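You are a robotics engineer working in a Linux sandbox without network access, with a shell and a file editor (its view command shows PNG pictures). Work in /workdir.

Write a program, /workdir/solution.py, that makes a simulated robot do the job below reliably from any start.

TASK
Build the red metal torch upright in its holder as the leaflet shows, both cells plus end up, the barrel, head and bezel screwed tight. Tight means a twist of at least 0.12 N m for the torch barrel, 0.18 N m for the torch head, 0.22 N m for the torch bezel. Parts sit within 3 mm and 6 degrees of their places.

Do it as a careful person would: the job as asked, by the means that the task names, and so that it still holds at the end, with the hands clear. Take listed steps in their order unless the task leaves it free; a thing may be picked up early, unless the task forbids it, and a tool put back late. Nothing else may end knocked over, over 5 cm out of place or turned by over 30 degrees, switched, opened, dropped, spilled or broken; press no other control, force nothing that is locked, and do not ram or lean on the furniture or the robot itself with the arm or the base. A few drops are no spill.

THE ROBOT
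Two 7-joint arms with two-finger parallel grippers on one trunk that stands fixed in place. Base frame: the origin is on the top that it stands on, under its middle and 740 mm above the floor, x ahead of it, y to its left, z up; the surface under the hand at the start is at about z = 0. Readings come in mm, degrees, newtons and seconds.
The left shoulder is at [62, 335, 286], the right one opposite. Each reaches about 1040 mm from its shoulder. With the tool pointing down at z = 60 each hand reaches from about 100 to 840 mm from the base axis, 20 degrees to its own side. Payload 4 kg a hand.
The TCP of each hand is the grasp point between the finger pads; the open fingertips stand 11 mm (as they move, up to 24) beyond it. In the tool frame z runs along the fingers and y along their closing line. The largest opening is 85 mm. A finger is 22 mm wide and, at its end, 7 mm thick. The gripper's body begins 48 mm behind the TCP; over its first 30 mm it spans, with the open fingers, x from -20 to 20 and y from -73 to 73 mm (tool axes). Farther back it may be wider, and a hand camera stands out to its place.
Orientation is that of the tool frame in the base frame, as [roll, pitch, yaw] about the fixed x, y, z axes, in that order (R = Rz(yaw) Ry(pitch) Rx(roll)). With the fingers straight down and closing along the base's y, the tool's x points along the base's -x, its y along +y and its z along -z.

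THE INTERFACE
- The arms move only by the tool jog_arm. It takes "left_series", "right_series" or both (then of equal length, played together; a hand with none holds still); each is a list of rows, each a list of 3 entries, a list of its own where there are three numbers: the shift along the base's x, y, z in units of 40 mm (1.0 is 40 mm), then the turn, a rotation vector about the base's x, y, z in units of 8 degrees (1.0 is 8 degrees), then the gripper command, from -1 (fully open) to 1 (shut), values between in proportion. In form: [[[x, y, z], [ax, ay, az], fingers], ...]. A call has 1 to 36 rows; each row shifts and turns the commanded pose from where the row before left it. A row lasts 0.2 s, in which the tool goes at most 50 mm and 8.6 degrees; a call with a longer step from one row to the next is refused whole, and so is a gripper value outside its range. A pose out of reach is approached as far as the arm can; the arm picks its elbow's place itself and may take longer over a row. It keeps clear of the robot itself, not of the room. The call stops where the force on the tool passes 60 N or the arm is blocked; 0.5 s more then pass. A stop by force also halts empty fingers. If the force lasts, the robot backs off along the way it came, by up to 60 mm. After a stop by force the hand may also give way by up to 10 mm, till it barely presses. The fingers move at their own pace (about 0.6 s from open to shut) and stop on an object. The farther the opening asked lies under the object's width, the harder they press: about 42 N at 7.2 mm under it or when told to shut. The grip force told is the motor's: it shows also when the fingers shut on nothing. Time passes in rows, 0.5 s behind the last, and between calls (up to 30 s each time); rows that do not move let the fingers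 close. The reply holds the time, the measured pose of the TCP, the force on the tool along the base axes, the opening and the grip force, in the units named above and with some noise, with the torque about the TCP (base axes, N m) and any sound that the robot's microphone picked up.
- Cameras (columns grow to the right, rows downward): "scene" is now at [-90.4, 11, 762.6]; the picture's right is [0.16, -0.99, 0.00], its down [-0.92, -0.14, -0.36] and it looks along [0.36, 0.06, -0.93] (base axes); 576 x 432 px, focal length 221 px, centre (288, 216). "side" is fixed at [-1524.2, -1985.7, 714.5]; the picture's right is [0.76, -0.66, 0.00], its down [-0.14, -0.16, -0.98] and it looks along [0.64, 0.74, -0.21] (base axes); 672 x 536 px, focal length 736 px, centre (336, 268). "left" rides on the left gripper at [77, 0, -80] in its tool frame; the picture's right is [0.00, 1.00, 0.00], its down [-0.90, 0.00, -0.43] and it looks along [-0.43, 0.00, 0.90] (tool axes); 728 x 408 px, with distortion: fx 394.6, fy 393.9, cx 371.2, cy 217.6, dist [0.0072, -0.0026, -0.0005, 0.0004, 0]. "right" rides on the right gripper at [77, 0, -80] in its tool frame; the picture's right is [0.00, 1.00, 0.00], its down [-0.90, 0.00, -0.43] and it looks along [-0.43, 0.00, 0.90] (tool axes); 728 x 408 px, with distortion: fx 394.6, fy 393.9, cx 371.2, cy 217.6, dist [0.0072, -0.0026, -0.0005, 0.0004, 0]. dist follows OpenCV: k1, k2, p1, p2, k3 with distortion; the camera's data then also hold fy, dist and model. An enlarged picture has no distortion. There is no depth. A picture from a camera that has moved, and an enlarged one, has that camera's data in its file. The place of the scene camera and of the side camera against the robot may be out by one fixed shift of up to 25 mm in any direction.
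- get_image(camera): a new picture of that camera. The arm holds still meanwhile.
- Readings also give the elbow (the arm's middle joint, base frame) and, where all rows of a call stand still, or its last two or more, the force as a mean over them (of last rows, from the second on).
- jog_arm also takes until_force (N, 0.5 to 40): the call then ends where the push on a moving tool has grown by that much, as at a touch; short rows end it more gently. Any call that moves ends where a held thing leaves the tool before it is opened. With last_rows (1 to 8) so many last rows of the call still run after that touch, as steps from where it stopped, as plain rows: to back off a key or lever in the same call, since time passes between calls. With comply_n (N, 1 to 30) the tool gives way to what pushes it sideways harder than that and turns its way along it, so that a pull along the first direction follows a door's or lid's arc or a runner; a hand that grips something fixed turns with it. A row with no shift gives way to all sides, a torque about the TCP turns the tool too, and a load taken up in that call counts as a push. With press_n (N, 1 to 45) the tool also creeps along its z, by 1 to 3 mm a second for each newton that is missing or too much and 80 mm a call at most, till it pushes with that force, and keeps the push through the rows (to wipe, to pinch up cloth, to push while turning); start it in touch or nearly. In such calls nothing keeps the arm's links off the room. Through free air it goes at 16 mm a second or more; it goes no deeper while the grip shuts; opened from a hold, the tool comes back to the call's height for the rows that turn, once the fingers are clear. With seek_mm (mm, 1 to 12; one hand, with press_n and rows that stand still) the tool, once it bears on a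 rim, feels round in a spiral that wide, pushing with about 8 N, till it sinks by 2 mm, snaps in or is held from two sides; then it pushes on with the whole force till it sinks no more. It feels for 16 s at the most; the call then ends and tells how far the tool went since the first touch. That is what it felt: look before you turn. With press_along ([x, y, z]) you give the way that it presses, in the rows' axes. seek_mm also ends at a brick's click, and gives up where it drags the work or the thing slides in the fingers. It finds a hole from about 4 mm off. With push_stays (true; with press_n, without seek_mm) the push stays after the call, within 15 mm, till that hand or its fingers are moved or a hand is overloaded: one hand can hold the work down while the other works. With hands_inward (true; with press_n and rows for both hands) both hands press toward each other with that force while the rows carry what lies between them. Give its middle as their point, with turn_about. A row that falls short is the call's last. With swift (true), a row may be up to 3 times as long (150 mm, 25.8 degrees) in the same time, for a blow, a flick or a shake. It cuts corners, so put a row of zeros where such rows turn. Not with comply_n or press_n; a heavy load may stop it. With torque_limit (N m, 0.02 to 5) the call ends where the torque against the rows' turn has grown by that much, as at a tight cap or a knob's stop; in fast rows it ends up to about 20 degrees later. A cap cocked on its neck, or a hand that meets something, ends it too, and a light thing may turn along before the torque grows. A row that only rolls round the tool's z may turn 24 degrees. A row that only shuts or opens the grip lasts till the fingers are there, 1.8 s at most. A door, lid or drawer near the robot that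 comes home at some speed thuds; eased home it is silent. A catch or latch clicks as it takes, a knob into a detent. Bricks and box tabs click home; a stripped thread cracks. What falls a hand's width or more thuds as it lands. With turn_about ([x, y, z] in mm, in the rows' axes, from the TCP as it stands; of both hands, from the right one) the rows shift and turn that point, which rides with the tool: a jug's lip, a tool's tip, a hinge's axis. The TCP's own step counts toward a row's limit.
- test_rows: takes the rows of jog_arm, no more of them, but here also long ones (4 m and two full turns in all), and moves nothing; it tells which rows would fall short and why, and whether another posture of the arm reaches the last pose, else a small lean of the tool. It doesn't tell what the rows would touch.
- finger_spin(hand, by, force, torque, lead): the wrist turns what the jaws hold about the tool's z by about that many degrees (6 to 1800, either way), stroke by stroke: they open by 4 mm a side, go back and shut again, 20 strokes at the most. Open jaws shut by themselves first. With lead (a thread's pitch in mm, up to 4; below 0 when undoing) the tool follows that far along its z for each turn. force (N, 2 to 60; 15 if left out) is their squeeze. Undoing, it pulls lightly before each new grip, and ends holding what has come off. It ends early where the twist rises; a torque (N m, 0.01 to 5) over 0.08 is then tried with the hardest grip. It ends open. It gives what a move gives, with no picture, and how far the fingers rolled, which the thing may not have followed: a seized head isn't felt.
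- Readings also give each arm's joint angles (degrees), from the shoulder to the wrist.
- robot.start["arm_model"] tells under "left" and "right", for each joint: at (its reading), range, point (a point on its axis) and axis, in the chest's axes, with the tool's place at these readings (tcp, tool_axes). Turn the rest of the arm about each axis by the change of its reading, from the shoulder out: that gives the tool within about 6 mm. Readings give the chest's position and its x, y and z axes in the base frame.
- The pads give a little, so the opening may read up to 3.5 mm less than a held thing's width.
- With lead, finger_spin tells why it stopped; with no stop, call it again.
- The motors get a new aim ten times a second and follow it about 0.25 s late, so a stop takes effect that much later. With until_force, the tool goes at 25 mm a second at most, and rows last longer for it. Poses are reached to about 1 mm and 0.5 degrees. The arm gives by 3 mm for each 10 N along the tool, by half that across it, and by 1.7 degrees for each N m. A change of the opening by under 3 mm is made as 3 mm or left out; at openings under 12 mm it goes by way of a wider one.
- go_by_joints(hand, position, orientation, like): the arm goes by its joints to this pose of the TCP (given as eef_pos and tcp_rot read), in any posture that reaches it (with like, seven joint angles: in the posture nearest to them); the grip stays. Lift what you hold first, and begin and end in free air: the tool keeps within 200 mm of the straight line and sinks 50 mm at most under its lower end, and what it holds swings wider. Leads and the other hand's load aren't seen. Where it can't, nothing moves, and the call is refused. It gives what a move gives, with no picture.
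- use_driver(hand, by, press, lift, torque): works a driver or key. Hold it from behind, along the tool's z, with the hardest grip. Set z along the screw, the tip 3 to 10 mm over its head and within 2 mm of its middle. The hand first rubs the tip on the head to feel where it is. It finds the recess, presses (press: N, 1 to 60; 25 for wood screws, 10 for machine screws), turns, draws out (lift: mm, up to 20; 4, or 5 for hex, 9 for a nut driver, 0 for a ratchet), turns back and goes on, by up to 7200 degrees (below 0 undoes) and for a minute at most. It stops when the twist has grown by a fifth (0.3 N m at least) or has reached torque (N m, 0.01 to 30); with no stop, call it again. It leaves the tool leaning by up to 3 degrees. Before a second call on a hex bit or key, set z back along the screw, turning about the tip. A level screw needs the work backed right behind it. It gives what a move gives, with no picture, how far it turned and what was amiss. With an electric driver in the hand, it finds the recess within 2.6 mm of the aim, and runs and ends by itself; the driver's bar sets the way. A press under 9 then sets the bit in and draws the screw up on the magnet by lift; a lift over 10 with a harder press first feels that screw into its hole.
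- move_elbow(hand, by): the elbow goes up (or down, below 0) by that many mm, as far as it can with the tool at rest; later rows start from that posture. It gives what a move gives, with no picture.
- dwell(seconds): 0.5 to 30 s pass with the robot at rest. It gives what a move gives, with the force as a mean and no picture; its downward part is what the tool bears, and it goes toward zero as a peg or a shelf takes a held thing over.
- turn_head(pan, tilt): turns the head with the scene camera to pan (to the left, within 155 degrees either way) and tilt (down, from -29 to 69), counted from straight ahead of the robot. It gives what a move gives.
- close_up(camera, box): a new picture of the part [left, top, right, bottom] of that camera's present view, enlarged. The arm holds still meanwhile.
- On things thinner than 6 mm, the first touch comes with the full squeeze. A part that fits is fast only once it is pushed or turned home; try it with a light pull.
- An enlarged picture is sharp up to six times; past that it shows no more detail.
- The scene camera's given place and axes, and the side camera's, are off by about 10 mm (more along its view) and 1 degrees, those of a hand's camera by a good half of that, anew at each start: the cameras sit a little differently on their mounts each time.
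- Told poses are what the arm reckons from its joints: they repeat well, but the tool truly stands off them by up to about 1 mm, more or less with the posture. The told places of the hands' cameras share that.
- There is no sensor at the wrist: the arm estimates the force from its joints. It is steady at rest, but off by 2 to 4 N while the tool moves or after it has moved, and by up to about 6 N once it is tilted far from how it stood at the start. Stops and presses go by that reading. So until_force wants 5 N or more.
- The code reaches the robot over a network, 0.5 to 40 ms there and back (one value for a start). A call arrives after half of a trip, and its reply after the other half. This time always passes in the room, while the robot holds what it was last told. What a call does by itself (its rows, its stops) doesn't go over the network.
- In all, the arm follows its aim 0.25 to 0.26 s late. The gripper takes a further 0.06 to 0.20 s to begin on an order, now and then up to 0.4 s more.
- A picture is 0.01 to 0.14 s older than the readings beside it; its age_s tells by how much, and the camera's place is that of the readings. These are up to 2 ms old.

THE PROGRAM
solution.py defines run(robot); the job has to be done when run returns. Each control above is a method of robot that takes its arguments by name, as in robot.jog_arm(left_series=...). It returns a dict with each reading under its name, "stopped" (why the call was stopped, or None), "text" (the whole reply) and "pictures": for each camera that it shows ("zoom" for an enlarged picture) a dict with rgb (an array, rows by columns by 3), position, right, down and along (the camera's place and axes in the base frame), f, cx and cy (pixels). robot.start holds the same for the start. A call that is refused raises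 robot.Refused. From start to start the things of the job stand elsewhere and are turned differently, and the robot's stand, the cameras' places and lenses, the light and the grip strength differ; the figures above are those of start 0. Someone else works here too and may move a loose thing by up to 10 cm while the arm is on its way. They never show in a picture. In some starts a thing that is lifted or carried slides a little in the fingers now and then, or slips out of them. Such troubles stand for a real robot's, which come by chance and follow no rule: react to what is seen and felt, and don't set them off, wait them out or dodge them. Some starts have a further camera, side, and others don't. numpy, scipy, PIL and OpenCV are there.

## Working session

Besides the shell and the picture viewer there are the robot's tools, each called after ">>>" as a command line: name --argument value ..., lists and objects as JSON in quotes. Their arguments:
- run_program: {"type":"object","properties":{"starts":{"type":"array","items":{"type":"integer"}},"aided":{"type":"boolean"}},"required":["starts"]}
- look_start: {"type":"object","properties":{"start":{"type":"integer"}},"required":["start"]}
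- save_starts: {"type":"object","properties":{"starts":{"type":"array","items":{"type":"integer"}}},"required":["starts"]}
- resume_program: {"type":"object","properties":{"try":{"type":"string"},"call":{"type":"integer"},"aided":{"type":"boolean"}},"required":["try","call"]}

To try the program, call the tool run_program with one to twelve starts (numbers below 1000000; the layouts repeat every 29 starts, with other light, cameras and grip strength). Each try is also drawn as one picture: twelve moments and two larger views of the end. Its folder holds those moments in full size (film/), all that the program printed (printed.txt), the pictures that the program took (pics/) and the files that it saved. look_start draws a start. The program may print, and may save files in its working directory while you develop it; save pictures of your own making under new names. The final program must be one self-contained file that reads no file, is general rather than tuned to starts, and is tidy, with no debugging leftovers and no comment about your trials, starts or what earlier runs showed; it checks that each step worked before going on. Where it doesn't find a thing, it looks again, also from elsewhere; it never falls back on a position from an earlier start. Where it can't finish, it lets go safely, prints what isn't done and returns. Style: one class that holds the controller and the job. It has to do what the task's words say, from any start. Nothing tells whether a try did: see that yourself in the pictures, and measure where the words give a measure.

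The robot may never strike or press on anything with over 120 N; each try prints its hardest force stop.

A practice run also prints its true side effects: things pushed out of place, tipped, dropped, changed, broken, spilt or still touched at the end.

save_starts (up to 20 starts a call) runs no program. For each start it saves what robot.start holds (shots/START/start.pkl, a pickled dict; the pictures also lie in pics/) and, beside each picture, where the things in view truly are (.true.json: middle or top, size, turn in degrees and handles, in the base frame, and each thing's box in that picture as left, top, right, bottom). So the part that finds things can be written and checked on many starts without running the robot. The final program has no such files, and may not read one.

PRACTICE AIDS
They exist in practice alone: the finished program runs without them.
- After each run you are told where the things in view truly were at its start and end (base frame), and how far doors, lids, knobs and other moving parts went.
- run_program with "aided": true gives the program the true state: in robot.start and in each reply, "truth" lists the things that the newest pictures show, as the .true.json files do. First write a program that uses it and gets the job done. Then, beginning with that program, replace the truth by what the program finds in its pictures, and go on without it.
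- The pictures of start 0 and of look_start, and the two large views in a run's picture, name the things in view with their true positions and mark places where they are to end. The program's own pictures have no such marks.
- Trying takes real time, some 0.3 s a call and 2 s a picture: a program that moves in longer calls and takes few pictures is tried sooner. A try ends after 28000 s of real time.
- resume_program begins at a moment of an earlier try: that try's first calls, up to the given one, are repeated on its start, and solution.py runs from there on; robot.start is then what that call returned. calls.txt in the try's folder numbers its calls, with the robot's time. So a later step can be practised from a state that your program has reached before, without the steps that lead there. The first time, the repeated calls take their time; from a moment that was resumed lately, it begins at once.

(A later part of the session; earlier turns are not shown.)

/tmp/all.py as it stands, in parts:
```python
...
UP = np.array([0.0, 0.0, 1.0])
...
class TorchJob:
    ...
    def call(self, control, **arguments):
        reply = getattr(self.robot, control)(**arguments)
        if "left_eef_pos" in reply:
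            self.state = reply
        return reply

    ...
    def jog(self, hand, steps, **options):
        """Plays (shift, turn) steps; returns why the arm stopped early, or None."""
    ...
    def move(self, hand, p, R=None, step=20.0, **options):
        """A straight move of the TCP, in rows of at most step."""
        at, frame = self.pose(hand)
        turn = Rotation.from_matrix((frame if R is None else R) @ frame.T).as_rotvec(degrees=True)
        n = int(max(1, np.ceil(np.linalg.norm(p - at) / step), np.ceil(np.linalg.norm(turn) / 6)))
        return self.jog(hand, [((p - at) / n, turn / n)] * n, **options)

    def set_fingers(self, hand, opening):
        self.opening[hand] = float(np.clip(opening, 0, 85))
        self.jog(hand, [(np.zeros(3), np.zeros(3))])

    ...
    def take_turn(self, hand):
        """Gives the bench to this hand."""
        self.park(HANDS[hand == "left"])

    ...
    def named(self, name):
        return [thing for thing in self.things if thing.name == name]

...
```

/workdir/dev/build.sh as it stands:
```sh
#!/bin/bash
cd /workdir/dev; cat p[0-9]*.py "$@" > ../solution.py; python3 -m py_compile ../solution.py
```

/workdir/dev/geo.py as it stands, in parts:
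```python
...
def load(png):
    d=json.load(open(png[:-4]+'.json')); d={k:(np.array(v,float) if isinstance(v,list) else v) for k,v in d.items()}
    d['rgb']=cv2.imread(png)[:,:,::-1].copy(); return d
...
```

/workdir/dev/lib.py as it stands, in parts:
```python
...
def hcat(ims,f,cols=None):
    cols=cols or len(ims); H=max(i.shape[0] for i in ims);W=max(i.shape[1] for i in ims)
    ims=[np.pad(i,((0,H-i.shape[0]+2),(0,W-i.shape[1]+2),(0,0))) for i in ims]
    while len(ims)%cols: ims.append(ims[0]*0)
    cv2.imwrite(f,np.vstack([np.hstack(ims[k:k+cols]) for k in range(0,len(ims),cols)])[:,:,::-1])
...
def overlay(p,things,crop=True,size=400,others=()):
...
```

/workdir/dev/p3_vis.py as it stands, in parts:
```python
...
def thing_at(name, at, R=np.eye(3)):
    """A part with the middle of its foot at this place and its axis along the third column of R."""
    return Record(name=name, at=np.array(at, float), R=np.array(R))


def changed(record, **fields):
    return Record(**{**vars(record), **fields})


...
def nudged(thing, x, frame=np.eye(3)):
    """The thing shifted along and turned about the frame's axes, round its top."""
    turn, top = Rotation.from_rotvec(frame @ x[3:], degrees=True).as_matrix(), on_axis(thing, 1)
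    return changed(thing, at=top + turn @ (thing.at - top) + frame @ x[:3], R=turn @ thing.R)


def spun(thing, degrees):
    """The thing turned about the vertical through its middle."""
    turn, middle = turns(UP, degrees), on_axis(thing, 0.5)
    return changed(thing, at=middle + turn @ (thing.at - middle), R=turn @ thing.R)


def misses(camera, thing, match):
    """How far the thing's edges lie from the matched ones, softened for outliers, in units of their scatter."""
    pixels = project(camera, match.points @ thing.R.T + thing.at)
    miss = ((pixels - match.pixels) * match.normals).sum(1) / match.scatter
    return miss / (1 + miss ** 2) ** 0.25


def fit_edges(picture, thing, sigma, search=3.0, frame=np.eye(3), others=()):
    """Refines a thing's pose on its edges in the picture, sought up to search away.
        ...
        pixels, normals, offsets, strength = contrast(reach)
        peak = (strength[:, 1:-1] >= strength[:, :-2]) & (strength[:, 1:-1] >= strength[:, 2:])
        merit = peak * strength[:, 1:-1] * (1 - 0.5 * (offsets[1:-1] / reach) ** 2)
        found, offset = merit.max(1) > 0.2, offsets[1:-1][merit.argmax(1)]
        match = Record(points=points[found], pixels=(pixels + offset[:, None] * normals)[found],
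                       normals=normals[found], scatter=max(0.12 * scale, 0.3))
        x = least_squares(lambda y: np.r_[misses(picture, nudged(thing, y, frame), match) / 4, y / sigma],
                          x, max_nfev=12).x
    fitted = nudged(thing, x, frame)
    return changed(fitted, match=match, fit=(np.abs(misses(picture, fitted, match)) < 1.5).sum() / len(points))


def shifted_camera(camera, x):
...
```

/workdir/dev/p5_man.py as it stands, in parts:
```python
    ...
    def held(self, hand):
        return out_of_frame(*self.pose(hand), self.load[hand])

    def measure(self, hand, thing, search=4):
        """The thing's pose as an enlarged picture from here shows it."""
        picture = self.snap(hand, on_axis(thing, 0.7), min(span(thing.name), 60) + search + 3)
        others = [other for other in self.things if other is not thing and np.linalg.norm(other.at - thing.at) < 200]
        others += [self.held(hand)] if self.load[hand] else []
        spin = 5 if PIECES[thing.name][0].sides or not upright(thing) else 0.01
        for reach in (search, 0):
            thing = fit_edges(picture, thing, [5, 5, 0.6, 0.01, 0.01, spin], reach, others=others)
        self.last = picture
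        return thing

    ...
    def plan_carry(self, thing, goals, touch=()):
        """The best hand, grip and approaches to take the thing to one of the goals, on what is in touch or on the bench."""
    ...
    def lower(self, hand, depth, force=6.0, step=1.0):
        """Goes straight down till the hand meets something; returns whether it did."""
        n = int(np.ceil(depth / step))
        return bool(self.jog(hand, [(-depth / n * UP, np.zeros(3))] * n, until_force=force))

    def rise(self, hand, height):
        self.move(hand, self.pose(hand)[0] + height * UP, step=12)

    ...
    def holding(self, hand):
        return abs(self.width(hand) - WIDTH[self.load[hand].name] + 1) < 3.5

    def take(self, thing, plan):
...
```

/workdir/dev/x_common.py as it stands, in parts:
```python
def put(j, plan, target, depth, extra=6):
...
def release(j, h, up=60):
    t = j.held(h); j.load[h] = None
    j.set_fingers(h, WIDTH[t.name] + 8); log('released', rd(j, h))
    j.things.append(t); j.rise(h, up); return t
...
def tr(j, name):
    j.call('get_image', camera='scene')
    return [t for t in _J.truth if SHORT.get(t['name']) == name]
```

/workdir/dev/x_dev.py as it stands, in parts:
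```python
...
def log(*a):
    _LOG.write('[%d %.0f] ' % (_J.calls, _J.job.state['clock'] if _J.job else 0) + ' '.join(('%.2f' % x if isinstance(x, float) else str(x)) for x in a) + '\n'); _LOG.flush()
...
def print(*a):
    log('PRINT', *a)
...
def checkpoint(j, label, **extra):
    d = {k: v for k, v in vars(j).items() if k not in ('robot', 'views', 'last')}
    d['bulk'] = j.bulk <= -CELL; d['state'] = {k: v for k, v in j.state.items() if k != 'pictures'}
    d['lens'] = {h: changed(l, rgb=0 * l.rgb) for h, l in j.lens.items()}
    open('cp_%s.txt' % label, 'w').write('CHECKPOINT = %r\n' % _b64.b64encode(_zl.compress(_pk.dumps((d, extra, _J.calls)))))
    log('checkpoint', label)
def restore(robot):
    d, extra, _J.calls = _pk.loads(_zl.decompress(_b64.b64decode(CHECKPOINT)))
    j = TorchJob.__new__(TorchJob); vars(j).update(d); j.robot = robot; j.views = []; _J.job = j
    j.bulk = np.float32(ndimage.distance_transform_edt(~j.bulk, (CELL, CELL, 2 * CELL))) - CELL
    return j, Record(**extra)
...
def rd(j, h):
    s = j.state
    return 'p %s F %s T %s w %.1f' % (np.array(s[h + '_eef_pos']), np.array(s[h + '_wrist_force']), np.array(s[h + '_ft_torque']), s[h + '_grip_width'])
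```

```bash
cd /workdir; cat runs/012_start3/log.txt
```

```text
[7 8] PRINT no clear way for the left arm
[7 8] PRINT no clear way for the left arm
[9 13] PRINT no clear way for the left arm
[11 18] PRINT no clear way for the left arm
[13 24] PRINT no clear way for the left arm
[45 105] cal fits [np.float64(0.81), np.float64(0.79), np.float64(0.82), np.float64(0.88), np.float64(0.87)] [ 0.01 -0.25  0.94  0.12 -0.18 -0.53  0.    0.1  -0.   -0.1   0.2  -0.15 -0.18  0.07  0.07]
[45 105] calibrated right [  0.7   -5.6  -14.87  -0.71   0.07   0.15] [175.96 -20.29  -0.  ]
[63 159] cal fits [np.float64(0.86), np.float64(0.88), np.float64(0.96), np.float64(0.88), np.float64(0.98)] [-0.07 -0.04  0.57 -0.03  0.4   0.44 -0.34 -0.19 -0.47  0.26 -0.06  0.02  0.06 -0.08  0.  ]
[63 159] calibrated left [-2.27 -0.66 11.36  0.4  -0.03 -0.4 ] [174.22 -19.9    0.  ]
[63 159] lens [  13.58 -181.23   -0.  ] 1.69
[63 159] reflector [ 300.33 -183.33    0.  ] 1.68
[63 159] cell [248.98 228.89  -0.  ] 1.34
[63 159] led [ 140.12 -112.01    0.  ] 1.32
[63 159] cell [187.8  255.88  -0.  ] 1.25
[63 159] cap [  81.47 -141.65   -0.  ] 1.12
[63 159] holder [174.22 -19.9    0.  ] 1.06
[63 159] bezel [272.82  17.33   0.  ] 0.88
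[63 159] head [ 357.43 -280.25    0.  ] 0.84
[63 159] barrel [160.28 103.87   8.  ] 0.52
[63 159] peg [161.62 101.56   0.  ] 0.48
[63 159] checkpoint ready
[63 159] plan left namespace(tilt=0, pad=array([-0.  ,  0.  , 24.07]), cost=0.0, height=np.float64(15.5)) 8.51
[66 179] measured cap [-2.2   0.14 -0.84] 0.83
[77 190] gripped 36.70 39.30 [ 0.42 -0.66 39.9 ] [-0.3, -0.8, 1.1]
[78 190]   in hand [0.52 0.99 1.02] [-0.03  0.59 -0.  ] 0.92 36.70
[80 192]   in hand [0.1  0.92 1.04] [-0.07  0.29  0.01] 0.90 36.70
[83 195]   in hand [0.23 1.05 0.9 ] [-0.04  0.45 -0.  ] 0.91 36.70
[84 195] target holder [-0.2  -0.09 -0.24] 0.94
[89 199] above p [173.9 -19.4  65.8] F [ 0.1 -1.5  0. ] T [0.15 0.17 0.02] w 36.7
[90 201] lowered True p [173.8 -19.3  61.8] F [ 0.2  0.2 -0.2] T [-0.08  0.23  0.03] w 36.7 foot [174.6  -19.44  21.9 ]
[91 202] released p [173.8 -19.3  61.7] F [ 0.3  0.  -0.6] T [-0.07  0.21  0.03] w 40.3
[92 204] plan left namespace(tilt=0, pad=array([-0.  ,  0.  , 23.98]), cost=0.0, height=np.float64(86.0)) [174.22 -19.9   33.  ] 10.50
[95 210] measured barrel [-0.62 -1.96 -0.49] 0.73
[106 222] gripped 32.00 38.10 [ -0.11   0.52 110.1 ] [0.8, -0.4, 1.0]
[107 222]   in hand [ 0.31 -0.61 -0.24] [0.08 0.14 0.  ] 0.83 32.00
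[109 223]   in hand [-0.27 -1.   -0.05] [0.15 0.04 0.  ] 0.60 23.90
[111 225]   in hand [ 3.96 -2.08  0.07] [ 0.15  0.94 -0.  ] 0.38 23.90
[112 225] target cap [-0.56  0.05 -1.03] 0.91
[117 229] above p [174.5 -19.9 151.7] F [ 0.9 -0.3  0.1] T [0.05 0.33 0.05] w 23.9
[118 233] lowered False p [174.5 -20.  136.5] F [ 0.3 -0.3  1.1] T [ 0.06  0.12 -0.09] w 23.9 foot [174.29 -19.52  26.4 ]
[118 233] checkpoint barrel
[119 233] [{'name': 'torch barrel', 'centre': [161.0, 101.0, 66.0], 'size': [33.0, 33.0, 116.0], 'yaw': -114.0, 'tilt': 0, 'foot_top_z': [8.0, 124.0]}]
[120 235] clock: 235.2
left_eef_pos: [174.5, -20.0, 136.5]
left_tcp_rot: [180.0, -0.1, -165.1]
left_wrist_force: [0.4, -0.2, 1.1]
left_mean force: [0.33, -0.23, 1.1]
left_ft_torque: [0.06, 0.13, -0.11]
left_grip_width: 0.0
left_grasp_force: 30.1
left_joint angles: [70.5, 21.7, -1.5, 115.6, 0.6, 42.8, 92.8]
le
[120 235] p [174.5 -20.  136.5] F [ 0.4 -0.2  1.1] T [ 0.06  0.13 -0.11] w 0.0
[121 235] [{'name': 'torch barrel', 'centre': [161.0, 101.0, 66.0], 'size': [33.0, 33.0, 116.0], 'yaw': -114.0, 'tilt': 0, 'foot_top_z': [8.0, 124.0]}]
[122 237] clock: 237.3
left_eef_pos: [174.5, -20.0, 136.5]
left_tcp_rot: [180.0, -0.1, -165.1]
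left_wrist_force: [0.4, -0.2, 1.1]
left_mean force: [0.36, -0.22, 1.09]
left_ft_torque: [0.05, 0.12, -0.09]
left_grip_width: 0.0
left_grasp_force: 30.8
left_joint angles: [70.5, 21.7, -1.5, 115.6, 0.6, 42.8, 92.8]
l
[122 237] p [174.5 -20.  136.5] F [ 0.4 -0.2  1.1] T [ 0.05  0.12 -0.09] w 0.0
[123 237] [{'name': 'torch barrel', 'centre': [161.0, 101.0, 66.0], 'size': [33.0, 33.0, 116.0], 'yaw': -114.0, 'tilt': 0, 'foot_top_z': [8.0, 124.0]}]
[124 239] clock: 239.3
left_eef_pos: [174.5, -20.0, 136.5]
left_tcp_rot: [180.0, -0.1, -165.1]
left_wrist_force: [0.4, -0.2, 1.1]
left_mean force: [0.36, -0.22, 1.1]
left_ft_torque: [0.04, 0.12, -0.1]
left_grip_width: 0.0
left_grasp_force: 30.9
left_joint angles: [70.5, 21.7, -1.5, 115.6, 0.6, 42.8, 92.8]
lef
[124 239] p [174.5 -20.  136.5] F [ 0.4 -0.2  1.1] T [ 0.04  0.12 -0.1 ] w 0.0
[125 239] [{'name': 'torch barrel', 'centre': [161.0, 101.0, 66.0], 'size': [33.0, 33.0, 116.0], 'yaw': -114.0, 'tilt': 0, 'foot_top_z': [8.0, 124.0]}]
[126 241] clock: 241.4
left_eef_pos: [174.5, -20.0, 136.5]
left_tcp_rot: [180.0, -0.1, -165.1]
left_wrist_force: [0.3, -0.2, 1.1]
left_mean force: [0.35, -0.22, 1.08]
left_ft_torque: [0.05, 0.12, -0.11]
left_grip_width: 0.0
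left_grasp_force: 30.8
left_joint angles: [70.5, 21.7, -1.5, 115.6, 0.6, 42.8, 92.8]
l
[126 241] p [174.5 -20.  136.5] F [ 0.3 -0.2  1.1] T [ 0.05  0.12 -0.11] w 0.0
[127 241] [{'name': 'torch barrel', 'centre': [161.0, 101.0, 66.0], 'size': [33.0, 33.0, 116.0], 'yaw': -114.0, 'tilt': 0, 'foot_top_z': [8.0, 124.0]}]
[128 244] clock: 243.5
left_eef_pos: [174.5, -20.0, 136.5]
left_tcp_rot: [180.0, -0.1, -165.1]
left_wrist_force: [0.3, -0.2, 1.1]
left_mean force: [0.33, -0.22, 1.09]
left_ft_torque: [0.06, 0.13, -0.12]
left_grip_width: 0.0
left_grasp_force: 31.1
left_joint angles: [70.5, 21.7, -1.5, 115.6, 0.6, 42.8, 92.8]
l
[128 244] p [174.5 -20.  136.5] F [ 0.3 -0.2  1.1] T [ 0.06  0.13 -0.12] w 0.0
[129 244] [{'name': 'torch barrel', 'centre': [161.0, 101.0, 66.0], 'size': [33.0, 33.0, 116.0], 'yaw': -114.0, 'tilt': 0, 'foot_top_z': [8.0, 124.0]}]
[130 246] clock: 245.6
left_eef_pos: [174.5, -20.0, 136.5]
left_tcp_rot: [180.0, -0.1, -165.1]
left_wrist_force: [0.4, -0.2, 1.0]
left_mean force: [0.34, -0.21, 1.09]
left_ft_torque: [0.06, 0.12, -0.11]
left_grip_width: 0.0
left_grasp_force: 30.3
left_joint angles: [70.5, 21.7, -1.5, 115.6, 0.6, 42.8, 92.8]
l
[130 246] p [174.5 -20.  136.5] F [ 0.4 -0.2  1. ] T [ 0.06  0.12 -0.11] w 0.0
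[131 246] [{'name': 'torch barrel', 'centre': [161.0, 101.0, 66.0], 'size': [33.0, 33.0, 116.0], 'yaw': -114.0, 'tilt': 0, 'foot_top_z': [8.0, 124.0]}]
```

```bash
cd /workdir; sed -n 100,113p runs/012_start3/calls.txt; python3 - <<'E'
exec(open('dev/lib.py').read())
ims=[]
for f in sorted(glob.glob('runs/012_start3/k*.pkl')):
    p,T,c,tag=pickle.load(open(f,'rb')); ims.append(overlay(p,T,size=300))
hcat(ims,'/tmp/a.png',5)
E
```

```text
100 214.9 s jog_arm
101 217.3 s jog_arm
102 218.0 s jog_arm
103 218.8 s jog_arm
104 219.5 s jog_arm
105 220.2 s jog_arm
106 221.7 s jog_arm
107 221.7 s close_up
108 222.9 s jog_arm
109 223.0 s close_up
110 224.8 s go_by_joints
111 224.8 s close_up
112 224.9 s close_up
113 226.1 s jog_arm
```

View /tmp/a.png

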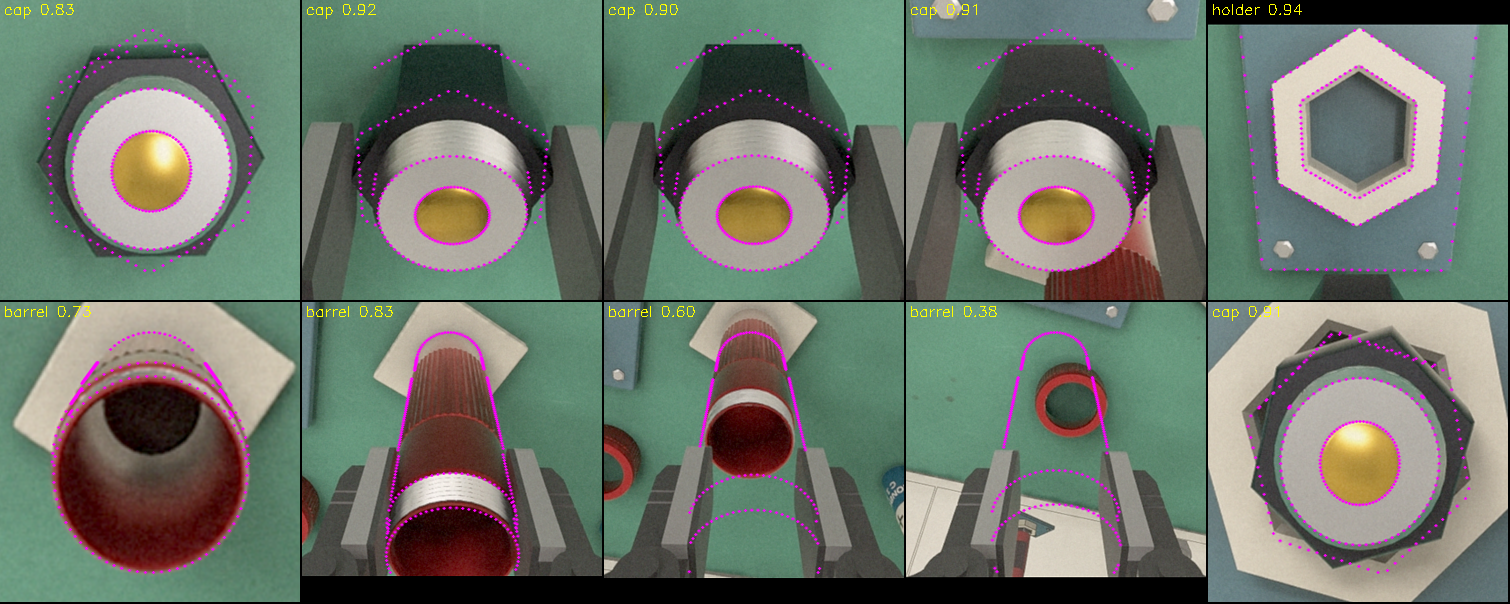

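```bash
cd /workdir; python3 - <<'E'
exec(open('dev/lib.py').read())
for f in ('runs/012_start3/k001.pkl','runs/009_start0/k001.pkl','runs/012_start3/k010.pkl'):
    p,T,c,tag=pickle.load(open(f,'rb')); t=T[0]
    for s in range(0,60,6):
        r=fit_edges(p,spun(t,s),[5,5,.6,.01,.01,5],3); print('%.2f/%.1f'%(r.fit,np.degrees(np.arctan2(r.R[1,0],r.R[0,0]))%60),end=' ')
    print()
E
cat > dev/x_m3.py <<'E'
def run(robot):
    j = TorchJob.__new__(TorchJob); j.robot = robot; j.state = robot.start; j.opening = {'left': 23.0}
    h = 'left'
    for k in range(12):
        r = j.jog(h, [(3 * UP, np.zeros(3))]); log(r, rd(j, h), j.state[h + '_grasp_force'], [l for l in _J.reply['text'].split('\n') if not l.startswith(('left', 'right', 'chest', 'head', 'clock'))], tr(j, 'barrel'))
E
dev/build.sh x_dev.py x_common.py x_m3.py
```

```text
0.82/55.9 0.84/1.3 0.83/9.9 0.88/19.8 0.91/25.6 0.91/26.6 0.92/27.5 0.90/30.0 0.82/41.1 0.85/48.7 
0.93/50.7 0.91/51.2 0.80/58.4 0.79/9.4 0.76/12.9 0.75/20.6 0.77/28.2 0.79/34.5 0.80/39.4 0.86/49.8 
0.88/57.4 0.84/2.1 0.89/13.3 0.86/17.5 0.89/23.6 0.89/28.7 0.88/34.1 0.89/37.3 0.88/44.1 0.88/47.1 
```

>>> resume_program --try "012_start3" --call 106 --aided true

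```text
start 3: the program ran to its end; ended at 231 s after 24 calls; force stops 0; side effects: mt barrel is still touched; picture: runs/013_start3/film.png
truly, at the start (base frame, mm): tail cap middle [80.0, -142.0, 16.0], turned 57.0 degrees; round cell middle [189.0, 254.0, 25.0], turned 74.0 degrees; round cell middle [250.0, 229.0, 25.0], turned 103.0 degrees; led holder middle [139.0, -113.0, 7.0], turned 178.0 degrees; wide reflector middle [300.0, -182.0, 12.0], turned -171.0 degrees; round lens middle [13.0, -182.0, 5.0], turned -101.0 degrees; torch barrel middle [160.0, 102.0, 66.0], turned -112.0 degrees; torch head middle [357.0, -278.0, 21.0], turned -152.0 degrees; torch bezel middle [272.0, 17.0, 10.0], turned -53.0 degrees; leaflet middle [467.0, -14.0, 133.0], turned -90.0 degrees; reflector carton middle [535.0, 315.0, 60.0], turned -88.0 degrees; lens carton middle [540.0, -370.0, 45.0], turned -93.0 degrees; barrel peg middle [160.0, 102.0, 14.0], turned -112.0 degrees
truly, at the end (base frame, mm): tail cap middle [174.0, -20.0, 37.0], turned 61.0 degrees; round cell middle [189.0, 254.0, 25.0], turned 74.0 degrees; round cell middle [250.0, 229.0, 25.0], turned 103.0 degrees; led holder middle [139.0, -113.0, 7.0], turned 178.0 degrees; wide reflector middle [300.0, -182.0, 12.0], turned -171.0 degrees; round lens middle [13.0, -182.0, 5.0], turned -101.0 degrees; torch barrel middle [160.0, 102.0, 96.0], turned -113.0 degrees; torch head middle [357.0, -278.0, 21.0], turned -152.0 degrees; torch bezel middle [272.0, 17.0, 10.0], turned -53.0 degrees; barrel peg middle [160.0, 102.0, 14.0], turned -112.0 degrees; leaflet middle [467.0, -14.0, 133.0], turned -90.0 degrees; reflector carton middle [535.0, 315.0, 60.0], turned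 -88.0 degrees
```

```bash
cd /workdir; cat runs/013*/log.txt | cut -c1-420
```

```text
[2 222] None p [159.7 102.3 120.5] F [-0.2  0.3  0. ] T [-0.23  0.07 -0.07] w 32.0 38.50 [] [{'name': 'torch barrel', 'centre': [160.0, 103.0, 69.0], 'size': [33.0, 33.0, 116.0], 'yaw': -112.0, 'tilt': 0, 'foot_top_z': [11.0, 126.0]}]
[4 223] None p [159.6 102.1 123.4] F [-0.3  0.1  1.1] T [-0.07  0.11 -0.02] w 32.0 38.90 [] [{'name': 'torch barrel', 'centre': [160.0, 102.0, 71.0], 'size': [33.0, 33.0, 116.0], 'yaw': -112.0, 'tilt': 0, 'foot_top_z': [13.0, 129.0]}]
[6 224] None p [159.4 102.2 127.2] F [-0.7 -1.  -0.1] T [ 0.11  0.08 -0.23] w 32.0 38.50 [] [{'name': 'torch barrel', 'centre': [160.0, 102.0, 69.0], 'size': [33.0, 33.0, 116.0], 'yaw': -113.0, 'tilt': 0, 'foot_top_z': [11.0, 127.0]}]
[8 225] None p [159.6 101.7 130. ] F [ 0.3 -0.6 -0.1] T [ 0.05  0.19 -0.07] w 32.0 38.50 [] [{'name': 'torch barrel', 'centre': [160.0, 102.0, 72.0], 'size': [33.0, 33.0, 116.0], 'yaw': -113.0, 'tilt': 0, 'foot_top_z': [14.0, 130.0]}]
[10 226] None p [159.5 102.  133.3] F [-0.4 -0.3  0. ] T [ 0.    0.13 -0.09] w 32.0 38.40 [] [{'name': 'torch barrel', 'centre': [160.0, 102.0, 75.0], 'size': [33.0, 33.0, 116.0], 'yaw': -113.0, 'tilt': 0, 'foot_top_z': [17.0, 133.0]}]
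[12 226] None p [159.5 102.  136.1] F [-0.1  0.5 -1.4] T [-0.15  0.23 -0.03] w 32.0 38.20 [] [{'name': 'torch barrel', 'centre': [160.0, 102.0, 78.0], 'size': [33.0, 33.0, 116.0], 'yaw': -113.0, 'tilt': 0, 'foot_top_z': [20.0, 135.0]}]
[14 227] None p [159.6 102.1 138.7] F [ 0.6 -0.9 -1.7] T [ 0.11  0.14 -0.09] w 32.0 38.00 [] [{'name': 'torch barrel', 'centre': [160.0, 102.0, 80.0], 'size': [33.0, 33.0, 116.0], 'yaw': -113.0, 'tilt': 0, 'foot_top_z': [23.0, 138.0]}]
[16 228] None p [159.4 102.3 141.9] F [ 0.2 -0.8 -0.6] T [-0.02  0.07 -0.19] w 32.0 38.20 [] [{'name': 'torch barrel', 'centre': [160.0, 103.0, 84.0], 'size': [33.0, 33.0, 116.0], 'yaw': -113.0, 'tilt': 0, 'foot_top_z': [26.0, 141.0]}]
[18 229] None p [159.6 102.3 144.6] F [ 1.4 -1.2 -1.2] T [ 0.11  0.3  -0.22] w 32.0 38.20 [] [{'name': 'torch barrel', 'centre': [160.0, 102.0, 86.0], 'size': [33.0, 33.0, 116.0], 'yaw': -113.0, 'tilt': 0, 'foot_top_z': [29.0, 144.0]}]
[20 229] None p [159.6 102.4 147.6] F [ 0.9 -0.4 -1.8] T [ 0.02  0.36 -0.09] w 32.0 37.90 [] [{'name': 'torch barrel', 'centre': [160.0, 102.0, 89.0], 'size': [33.0, 33.0, 116.0], 'yaw': -113.0, 'tilt': 0, 'foot_top_z': [31.0, 147.0]}]
[22 230] None p [159.6 101.5 151. ] F [-0.2 -0.5 -1.5] T [-0.09  0.28  0.  ] w 32.0 38.30 [] [{'name': 'torch barrel', 'centre': [160.0, 102.0, 93.0], 'size': [33.0, 33.0, 116.0], 'yaw': -113.0, 'tilt': 0, 'foot_top_z': [35.0, 151.0]}]
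[24 231] None p [159.6 101.9 154.5] F [-0.8 -0.7 -1.2] T [ 0.08  0.03 -0.09] w 32.0 38.40 [] [{'name': 'torch barrel', 'centre': [160.0, 102.0, 96.0], 'size': [33.0, 33.0, 116.0], 'yaw': -113.0, 'tilt': 0, 'foot_top_z': [38.0, 154.0]}]
```

```bash
cd /workdir; python3 - <<'E'
s=open('dev/p3_vis.py').read()
s=s.replace('''    fitted = nudged(thing, x, frame)
    return changed(fitted, match=match, fit=(np.abs(misses(picture, fitted, match)) < 1.5).sum() / len(points))
''','''    fitted = nudged(thing, x, frame)
    strength = merit.max(1)[found] * (np.abs(misses(picture, fitted, match)) < 1.5)
    return changed(fitted, match=match, fit=np.clip((strength - 0.2) / 0.3, 0, 1).sum() / len(points))
''')
open('dev/p3_vis.py','w').write(s)
exec(open('dev/lib.py').read())
for f in ('runs/012_start3/k001.pkl','runs/009_start0/k001.pkl','runs/012_start3/k010.pkl'):
    p,T,c,tag=pickle.load(open(f,'rb')); t=T[0]
    for s in range(0,60,6):
        r=fit_edges(p,spun(t,s),[5,5,.6,.01,.01,5],3); print('%.2f/%.1f'%(r.fit,np.degrees(np.arctan2(r.R[1,0],r.R[0,0]))%60),end=' ')
    print()
for f in sorted(glob.glob('runs/012_start3/k*.pkl')):
    p,T,c,tag=pickle.load(open(f,'rb')); t=T[0]
    print(t.name,'%.2f'%fit_edges(p,t,[5,5,.6,.01,.01,5],1).fit, '%.2f'%fit_edges(p,changed(t,at=t.at+[12,5,0]),[5,5,.6,.01,.01,5],3).fit)
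for p in pickle.load(open('runs/009_start0/cal_right.pkl','rb')): print(fit_edges(p,thing_at('holder',(175,-20,0)),[8,8,4,.3,.3,5],12).fit)
E
```

```text
0.72/55.9 0.74/1.3 0.74/9.9 0.81/19.8 0.90/25.6 0.89/26.6 0.91/27.5 0.86/30.0 0.75/41.1 0.74/48.7 
0.83/50.7 0.83/51.2 0.75/58.4 0.75/9.4 0.71/12.9 0.70/20.6 0.70/28.2 0.73/34.5 0.74/39.4 0.79/49.8 
0.79/57.4 0.77/2.1 0.80/13.3 0.78/17.5 0.84/23.6 0.85/28.7 0.85/34.1 0.85/37.3 0.80/44.1 0.79/47.1 
cap 0.72 0.18
cap 0.77 0.20
cap 0.76 0.16
cap 0.75 0.21
holder 0.85 0.49
barrel 0.74 0.39
barrel 0.71 0.53
barrel 0.46 0.46
barrel 0.19 0.28
cap 0.79 0.27
0.8567295162714725
0.8845415947095006
0.8302934926522911
0.8963218366999348
0.7954006409094696
```

```bash
cd /workdir/dev; python3 - <<'E'
s=open('p5_man.py').read()
s=s.replace('''        for reach in (search, 0):
            thing = fit_edges(picture, thing, [5, 5, 0.6, 0.01, 0.01, spin], reach, others=others)
''','''        sigma = [5, 5, 0.6, 0.01, 0.01, spin]
        starts = range(-28, 30, 7) if thing.name == "cap" else (0, -6, 6) if spin > 1 else (0,)
        thing = max((fit_edges(picture, spun(thing, a), sigma, search, others=others) for a in starts), key=lambda t: t.fit)
        thing = fit_edges(picture, thing, sigma, 0, others=others)
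''')
open('p5_man.py','w').write(s)
E
cp ../runs/012_start3/cp_ready.txt cp.txt
cat > x_m2.py <<'E'
def fetch(j, thing, goals, touch):
    for k in range(4):
        plan = j.plan_carry(thing, goals, touch)
        log('plan', plan.hand, plan.grip, plan.cost)
        j.take_turn(plan.hand); j.take(thing, plan)
        if j.holding(plan.hand): return plan
        j.load[plan.hand] = None; j.things.append(thing); log('slipped', tr(j, thing.name))
def run(robot):
    try:
        j, _ = restore(robot); holder = j.holder
        cap = j.named('cap')[0]; barrel = j.named('barrel')[0]
        plan = fetch(j, cap, [changed(holder, name='cap', at=holder.at + 8 * UP)], [holder])
        put(j, plan, holder, 18); cap = release(j, plan.hand)
        plan = fetch(j, barrel, [thing_at('barrel', holder.at + 33 * UP)], [holder, cap])
        put(j, plan, cap, 9)
        checkpoint(j, 'barrel', h=plan.hand, holder=holder, cap=cap)
        h = plan.hand
        log(tr(j, 'barrel'))
        for k in range(6):
            r = j.call('finger_spin', hand=h, by=360, lead=1.5, torque=0.2); log(note(r)); log(rd(j, h)); log(tr(j, 'barrel'))
        j.call('get_image', camera=h)
    except Exception:
        log(_tb.format_exc())
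E
cat >> x_common.py <<'E'
def note(r):
    return r['stopped'], [l for l in r['text'].split('\n') if not l.startswith(('left_', 'right_', 'chest', 'head', 'clock'))], [k for k in r if not k.startswith(('left_', 'right_', 'chest', 'head', 'clock'))]
E
./build.sh cp.txt x_dev.py x_common.py x_m2.py
```

```text
(no output)
```

>>> resume_program --try "012_start3" --call 63 --aided true

```text
start 3: the program ran to its end; ended at 254 s after 69 calls; force stops 0; side effects: none; picture: runs/014_start3/film.png
truly, at the start (base frame, mm): tail cap middle [80.0, -142.0, 16.0], turned 57.0 degrees; round cell middle [189.0, 254.0, 25.0], turned 74.0 degrees; round cell middle [250.0, 229.0, 25.0], turned 103.0 degrees; led holder middle [139.0, -113.0, 7.0], turned 178.0 degrees; wide reflector middle [300.0, -182.0, 12.0], turned -171.0 degrees; round lens middle [13.0, -182.0, 5.0], turned -101.0 degrees; torch barrel middle [160.0, 102.0, 66.0], turned -112.0 degrees; torch head middle [357.0, -278.0, 21.0], turned -152.0 degrees; torch bezel middle [272.0, 17.0, 10.0], turned -53.0 degrees; leaflet middle [467.0, -14.0, 133.0], turned -90.0 degrees; reflector carton middle [535.0, 315.0, 60.0], turned -88.0 degrees; lens carton middle [540.0, -370.0, 45.0], turned -93.0 degrees; barrel peg middle [160.0, 102.0, 14.0], turned -112.0 degrees
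truly, at the end (base frame, mm): tail cap middle [175.0, -20.0, 24.0], turned 90.0 degrees; round cell middle [189.0, 254.0, 25.0], turned 74.0 degrees; round cell middle [250.0, 229.0, 25.0], turned 103.0 degrees; led holder middle [139.0, -113.0, 7.0], turned 178.0 degrees; wide reflector middle [300.0, -182.0, 12.0], turned -171.0 degrees; round lens middle [13.0, -182.0, 5.0], turned -101.0 degrees; torch barrel middle [343.0, -105.0, 16.0], turned -18.0 degrees; torch head middle [357.0, -278.0, 21.0], turned -152.0 degrees; torch bezel middle [274.0, 19.0, 10.0], turned -53.0 degrees; barrel peg middle [160.0, 102.0, 14.0], turned -112.0 degrees; leaflet middle [467.0, -14.0, 133.0], turned -90.0 degrees
```

```bash
cd /workdir; cat runs/014*/log.txt | cut -c1-520
```

```text
[63 159] plan left namespace(tilt=0, pad=array([-0.  ,  0.  , 24.07]), cost=0.0, height=np.float64(15.5)) 8.51
[66 164] measured cap [-2.2   0.32 -1.39] 0.88
[77 176] gripped 32.00 38.00 [-0.09  0.72 39.7 ] [-0.6, 0.3, -0.3]
[78 176]   in hand [-0.7  -0.06  1.7 ] [-0.03 -0.99  0.  ] 0.84 32.00
[80 178]   in hand [-1.   -0.4   1.72] [-0.03 -0.99  0.01] 0.84 32.00
[83 181]   in hand [-0.84 -0.7   1.7 ] [-0.03 -1.02  0.01] 0.85 32.00
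[84 181] target holder [ 0.12 -0.15 -0.2 ] 0.82
[89 185] above p [174.5 -20.2  66.2] F [-0.4  0.2 -0.1] T [-0.02  0.1   0.04] w 32.0
[90 190] lowered True p [174.6 -20.6  47.5] F [ 0.1 -0.4  0. ] T [0.02 0.01 0.06] w 32.0 foot [173.95 -20.37   7.8 ]
[91 191] released p [174.6 -20.6  47.5] F [ 0.2 -0.6 -0.5] T [0.01 0.   0.07] w 40.9
[92 193] plan left namespace(tilt=0, pad=array([-0.  ,  0.  , 23.98]), cost=0.0, height=np.float64(86.0)) 10.35
[95 199] measured barrel [-0.5  -2.   -0.11] 0.69
[106 211] gripped 32.00 38.50 [ -0.3    0.38 109.8 ] [-0.3, -0.3, 0.0]
[107 211]   in hand [0.18 0.04 0.06] [-0.04  0.09 -0.  ] 0.72 32.00
[109 213]   in hand [1.97 0.21 0.51] [0.06 0.62 0.  ] 0.55 30.10
[111 215]   in hand [1.3  0.35 0.48] [0.03 0.41 0.  ] 0.51 30.10
[112 215] target cap [ 0.18  0.8  -0.64] 0.94
[117 219] above p [175.  -20.  152.2] F [-2.1 -1.  11.2] T [ 0.19  0.15 -0.01] w 30.4
[118 221] lowered True p [175.  -19.4 151.6] F [ 0.1 -1.5  2. ] T [ 0.22  0.24 -0.07] w 30.4 foot [174.04 -19.86  41.8 ]
[118 221] checkpoint barrel
[119 221] [{'name': 'torch barrel', 'centre': [191.0, -13.0, 82.0], 'size': [33.0, 33.0, 116.0], 'yaw': -107.0, 'tilt': 19, 'foot_top_z': [20.0, 144.0]}]
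[120 243] ('the grip shut on nothing', ['fingers rolled: 140.0', 'strokes: 2', 'stopped: the grip shut on nothing'], ['stopped', 'text', 'fingers rolled', 'strokes', 'truth', 'pictures'])
[120 243] p [175.6 -18.6 147.8] F [ 0.5 -0.4  0.6] T [0.03 0.23 0.11] w 0.0
[121 243] [{'name': 'torch barrel', 'centre': [343.0, -105.0, 16.0], 'size': [33.0, 33.0, 116.0], 'yaw': -18.0, 'tilt': 90, 'foot_top_z': [-5.0, 37.0]}]
[122 245] ('the jaws are shut, and hold nothing', ['fingers rolled: 0.0', 'strokes: 0', 'stopped: the jaws are shut, and hold nothing'], ['stopped', 'text', 'fingers rolled', 'strokes', 'truth', 'pictures'])
[122 245] p [175.6 -18.6 147.8] F [ 0.5 -0.5  0.6] T [0.04 0.23 0.11] w 0.0
[123 245] [{'name': 'torch barrel', 'centre': [343.0, -105.0, 16.0], 'size': [33.0, 33.0, 116.0], 'yaw': -18.0, 'tilt': 90, 'foot_top_z': [-5.0, 37.0]}]
[124 247] ('the jaws are shut, and hold nothing', ['fingers rolled: 0.0', 'strokes: 0', 'stopped: the jaws are shut, and hold nothing'], ['stopped', 'text', 'fingers rolled', 'strokes', 'truth', 'pictures'])
[124 247] p [175.6 -18.6 147.8] F [ 0.5 -0.5  0.6] T [0.03 0.24 0.11] w 0.0
[125 247] [{'name': 'torch barrel', 'centre': [343.0, -105.0, 16.0], 'size': [33.0, 33.0, 116.0], 'yaw': -18.0, 'tilt': 90, 'foot_top_z': [-5.0, 37.0]}]
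[126 249] ('the jaws are shut, and hold nothing', ['fingers rolled: 0.0', 'strokes: 0', 'stopped: the jaws are shut, and hold nothing'], ['stopped', 'text', 'fingers rolled', 'strokes', 'truth', 'pictures'])
[126 249] p [175.6 -18.6 147.8] F [ 0.5 -0.5  0.7] T [0.04 0.23 0.13] w 0.0
[127 249] [{'name': 'torch barrel', 'centre': [343.0, -105.0, 16.0], 'size': [33.0, 33.0, 116.0], 'yaw': -18.0, 'tilt': 90, 'foot_top_z': [-5.0, 37.0]}]
[128 251] ('the jaws are shut, and hold nothing', ['fingers rolled: 0.0', 'strokes: 0', 'stopped: the jaws are shut, and hold nothing'], ['stopped', 'text', 'fingers rolled', 'strokes', 'truth', 'pictures'])
[128 251] p [175.6 -18.6 147.8] F [ 0.5 -0.4  0.7] T [0.04 0.23 0.13] w 0.0
[129 251] [{'name': 'torch barrel', 'centre': [343.0, -105.0, 16.0], 'size': [33.0, 33.0, 116.0], 'yaw': -18.0, 'tilt': 90, 'foot_top_z': [-5.0, 37.0]}]
[130 253] ('the jaws are shut, and hold nothing', ['fingers rolled: 0.0', 'strokes: 0', 'stopped: the jaws are shut, and hold nothing'], ['stopped', 'text', 'fingers rolled', 'strokes', 'truth', 'pictures'])
[130 253] p [175.6 -18.6 147.8] F [ 0.5 -0.5  0.7] T [0.03 0.21 0.13] w 0.0
[131 253] [{'name': 'torch barrel', 'centre': [343.0, -105.0, 16.0], 'size': [33.0, 33.0, 116.0], 'yaw': -18.0, 'tilt': 90, 'foot_top_z': [-5.0, 37.0]}]
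```

```bash
cd /workdir/dev; cat > x_m2.py <<'E'
def fetch(j, thing, goals, touch):
    for k in range(4):
        plan = j.plan_carry(thing, goals, touch)
        log('plan', plan.hand, plan.grip, plan.cost)
        j.take_turn(plan.hand); j.take(thing, plan); h = plan.hand
        t = tr(j, thing.name); log(t)
        if t and abs(t[0]['foot_top_z'][0] - j.held(h).at[2]) < 2: return plan
        j.lower(h, 60, 5, 3); j.load[h] = None; j.set_fingers(h, 50); j.rise(h, 50); j.things.append(thing); log('slipped', tr(j, thing.name))
def run(robot):
    try:
        j, _ = restore(robot); holder = j.holder
        cap = j.named('cap')[0]; barrel = j.named('barrel')[0]
        plan = fetch(j, cap, [changed(holder, name='cap', at=holder.at + 8 * UP)], [holder])
        put(j, plan, holder, 18); cap = release(j, plan.hand)
        plan = fetch(j, barrel, [thing_at('barrel', holder.at + 33 * UP)], [holder, cap])
        put(j, plan, cap, 9)
        checkpoint(j, 'barrel', h=plan.hand, holder=holder, cap=cap)
        h = plan.hand
        log(tr(j, 'barrel'))
        for k in range(5):
            r = j.call('finger_spin', hand=h, by=360, lead=1.5, torque=0.2); log(note(r)); log(rd(j, h)); log(tr(j, 'barrel'))
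        j.call('get_image', camera=h)
    except Exception:
        log(_tb.format_exc())
E
./build.sh cp.txt x_dev.py x_common.py x_m2.py
```

```text
(no output)
```

>>> resume_program --try "012_start3" --call 63 --aided true

```text
start 3: the program ran to its end; ended at 352 s after 69 calls; force stops 0; side effects: none; picture: runs/015_start3/film.png
truly, at the start (base frame, mm): tail cap middle [80.0, -142.0, 16.0], turned 57.0 degrees; round cell middle [189.0, 254.0, 25.0], turned 74.0 degrees; round cell middle [250.0, 229.0, 25.0], turned 103.0 degrees; led holder middle [139.0, -113.0, 7.0], turned 178.0 degrees; wide reflector middle [300.0, -182.0, 12.0], turned -171.0 degrees; round lens middle [13.0, -182.0, 5.0], turned -101.0 degrees; torch barrel middle [160.0, 102.0, 66.0], turned -112.0 degrees; torch head middle [357.0, -278.0, 21.0], turned -152.0 degrees; torch bezel middle [272.0, 17.0, 10.0], turned -53.0 degrees; leaflet middle [467.0, -14.0, 133.0], turned -90.0 degrees; reflector carton middle [535.0, 315.0, 60.0], turned -88.0 degrees; lens carton middle [540.0, -370.0, 45.0], turned -93.0 degrees; barrel peg middle [160.0, 102.0, 14.0], turned -112.0 degrees
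truly, at the end (base frame, mm): tail cap middle [175.0, -20.0, 24.0], turned 90.0 degrees; round cell middle [189.0, 254.0, 25.0], turned 74.0 degrees; round cell middle [250.0, 229.0, 25.0], turned 103.0 degrees; led holder middle [139.0, -113.0, 7.0], turned 178.0 degrees; wide reflector middle [300.0, -182.0, 12.0], turned -171.0 degrees; round lens middle [13.0, -182.0, 5.0], turned -101.0 degrees; torch barrel middle [175.0, -20.0, 88.0], turned -108.0 degrees; torch head middle [357.0, -278.0, 21.0], turned -152.0 degrees; torch bezel middle [272.0, 17.0, 10.0], turned -53.0 degrees; barrel peg middle [160.0, 102.0, 14.0], turned -112.0 degrees; leaflet middle [467.0, -14.0, 133.0], turned -90.0 degrees
```

```bash
cd /workdir; cat runs/015*/log.txt | cut -c1-420
```

```text
[63 159] plan left namespace(tilt=0, pad=array([-0.  ,  0.  , 24.07]), cost=0.0, height=np.float64(15.5)) 8.51
[66 164] measured cap [-2.48  0.1  -1.43] 0.91
[77 176] gripped 32.00 38.40 [ 0.27  0.75 40.2 ] [-0.5, -0.1, 0.5]
[78 176]   in hand [-1.44 -0.34  0.89] [-0.02 -0.9  -0.01] 0.83 32.00
[80 178]   in hand [-1.46 -0.75  1.25] [-0.03 -1.01  0.01] 0.83 32.00
[81 178] [{'name': 'tail cap', 'centre': [80.0, -141.0, 76.0], 'size': [37.0, 32.0, 31.0], 'yaw': 57.0, 'tilt': 0, 'foot_top_z': [61.0, 92.0]}]
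[84 181]   in hand [-2.09 -0.39  1.29] [-0.05 -1.08 -0.01] 0.83 32.00
[85 181] target holder [ 0.09  0.25 -0.14] 0.84
[90 186] above p [175.2 -19.6  66. ] F [-1.1 -0.4  0.1] T [-0.12 -0.08 -0.04] w 32.0
[91 191] lowered True p [174.9 -20.1  47.3] F [-0.2 -2.9  1.4] T [ 0.15  0.12 -0.07] w 32.0 foot [173.87 -20.31   7.1 ]
[92 192] released p [174.8 -19.1  47.3] F [ 0.  -1.7  0.6] T [ 0.32  0.08 -0.2 ] w 40.9
[93 193] plan left namespace(tilt=0, pad=array([-0.  ,  0.  , 23.98]), cost=0.0, height=np.float64(86.0)) 10.19
[96 200] measured barrel [-0.52 -2.   -0.41] 0.68
[107 211] gripped 32.00 38.60 [ -0.02  -0.24 109.4 ] [0.3, 0.1, 0.0]
[108 211]   in hand [0.15 0.04 0.08] [ 0.32  0.12 -0.  ] 0.77 32.00
[110 212]   in hand [ 0.1  -0.15 -0.12] [ 0.32  0.06 -0.  ] 0.82 32.00
[111 212] [{'name': 'torch barrel', 'centre': [159.0, 102.0, 127.0], 'size': [33.0, 33.0, 116.0], 'yaw': -112.0, 'tilt': 1, 'foot_top_z': [69.0, 185.0]}]
[113 214]   in hand [0.44 0.02 0.06] [ 0.22  0.18 -0.  ] 0.79 32.00
[114 214] target cap [ 0.32  1.06 -0.05] 0.97
[119 219] above p [173.4 -20.5 151.4] F [ 0.8  0.2 -0.1] T [-0.08  0.19  0.04] w 32.0
[120 222] lowered True p [173.9 -20.4 143.9] F [ 0.3 -0.1  1.4] T [-0.06  0.09  0.06] w 32.0 foot [173.36 -19.8   34.5 ]
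[120 222] checkpoint barrel
[121 222] [{'name': 'torch barrel', 'centre': [174.0, -20.0, 92.0], 'size': [33.0, 33.0, 116.0], 'yaw': -108.0, 'tilt': 0, 'foot_top_z': [35.0, 150.0]}]
[122 255] (None, ['fingers rolled: 360.0', 'strokes: 4'], ['stopped', 'text', 'fingers rolled', 'strokes', 'truth', 'pictures'])
[122 255] p [175.5 -20.2 142.8] F [ 0.  -1.5 -0.4] T [0.09 0.1  0.09] w 48.4
[123 255] [{'name': 'torch barrel', 'centre': [175.0, -20.0, 91.0], 'size': [33.0, 33.0, 116.0], 'yaw': -109.0, 'tilt': 0, 'foot_top_z': [33.0, 149.0]}]
[124 287] (None, ['fingers rolled: 360.0', 'strokes: 4'], ['stopped', 'text', 'fingers rolled', 'strokes', 'truth', 'pictures'])
[124 287] p [175.  -20.5 141.7] F [-0.8 -1.9  1.1] T [ 0.27 -0.12 -0.01] w 48.4
[125 287] [{'name': 'torch barrel', 'centre': [175.0, -20.0, 89.0], 'size': [33.0, 33.0, 116.0], 'yaw': -109.0, 'tilt': 0, 'foot_top_z': [32.0, 147.0]}]
[126 328] ('the twist at the wrist rose to the torque asked for', ['fingers rolled: 323.0', 'strokes: 5', 'stopped: the twist at the wrist rose to the torque asked for'], ['stopped', 'text', 'fingers rolled', 'strokes', 'truth', 'pictures'])
[126 328] p [175.1 -22.3 140.5] F [ 0.7 -1.   1.7] T [0.11 0.36 0.01] w 48.4
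[127 328] [{'name': 'torch barrel', 'centre': [175.0, -20.0, 88.0], 'size': [33.0, 33.0, 116.0], 'yaw': -108.0, 'tilt': 0, 'foot_top_z': [30.0, 146.0]}]
[128 340] ('the twist at the wrist rose to the torque asked for', ['fingers rolled: 2.0', 'strokes: 2', 'stopped: the twist at the wrist rose to the torque asked for'], ['stopped', 'text', 'fingers rolled', 'strokes', 'truth', 'pictures'])
[128 340] p [174.9 -22.2 140.1] F [ 0.5 -0.5  0.2] T [0.04 0.33 0.05] w 48.4
[129 340] [{'name': 'torch barrel', 'centre': [175.0, -20.0, 88.0], 'size': [33.0, 33.0, 116.0], 'yaw': -106.0, 'tilt': 0, 'foot_top_z': [30.0, 146.0]}]
[130 352] ('the twist at the wrist rose to the torque asked for', ['fingers rolled: 2.0', 'strokes: 2', 'stopped: the twist at the wrist rose to the torque asked for'], ['stopped', 'text', 'fingers rolled', 'strokes', 'truth', 'pictures'])
[130 352] p [175.1 -21.3 140.2] F [-0.5 -0.2  0.5] T [-0.15 -0.01 -0.05] w 49.1
[131 352] [{'name': 'torch barrel', 'centre': [175.0, -20.0, 88.0], 'size': [33.0, 33.0, 116.0], 'yaw': -108.0, 'tilt': 0, 'foot_top_z': [30.0, 146.0]}]
```

```bash
cd /workdir/dev; sed -n '1,3p;118,135p' ../runs/015_start3/calls.txt; cat > x_m3.py <<'E'
def run(robot):
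    j = TorchJob.__new__(TorchJob); j.robot = robot; j.state = robot.start; j.opening = {'left': 0.0}
    h = 'left'
    def yaw():
        t = tr(j, 'barrel')[0]; c = [t for t in _J.truth if t['name'] == 'tail cap']
        return t['yaw'], t['foot_top_z'], t['tilt'], c and c[0]['yaw']
    log(rd(j, h), yaw())
    j.set_fingers(h, 45); j.move(h, np.array([175, -20, 141.]))
    j.set_fingers(h, 0); log('grip', rd(j, h), yaw())
    for k in range(4):
        for lim in (0.3,):
            r = j.jog(h, [(0 * UP, -6 * UP)] * 15, torque_limit=lim); log(note(_J.reply)[:2], rd(j, h), j.state[h + '_tcp_rot'], yaw())
        j.set_fingers(h, 45); log('open', rd(j, h), yaw())
        j.jog(h, [(0 * UP, 20 * UP)] * 4); log('back', rd(j, h)); j.set_fingers(h, 0); log('grip', rd(j, h), yaw())
    for k in range(16):
        r = j.jog(h, [(0 * UP, -1.5 * UP)]); log(note(_J.reply)[:2], rd(j, h), j.state[h + '_tcp_rot'], yaw())
    j.set_fingers(h, 45); log('open', rd(j, h), yaw())
E
./build.sh x_dev.py x_common.py x_m3.py
```

```text
1 1.2 s turn_head
2 1.2 s get_image
3 2.4 s jog_arm
118 218.0 s jog_arm
119 218.8 s jog_arm
120 221.5 s jog_arm
121 221.5 s get_image
122 254.6 s finger_spin
123 254.7 s get_image
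124 287.2 s finger_spin
125 287.3 s get_image
126 327.5 s finger_spin
127 327.5 s get_image
128 339.5 s finger_spin
129 339.6 s get_image
130 351.7 s finger_spin
131 351.7 s get_image
132 351.8 s get_image
```

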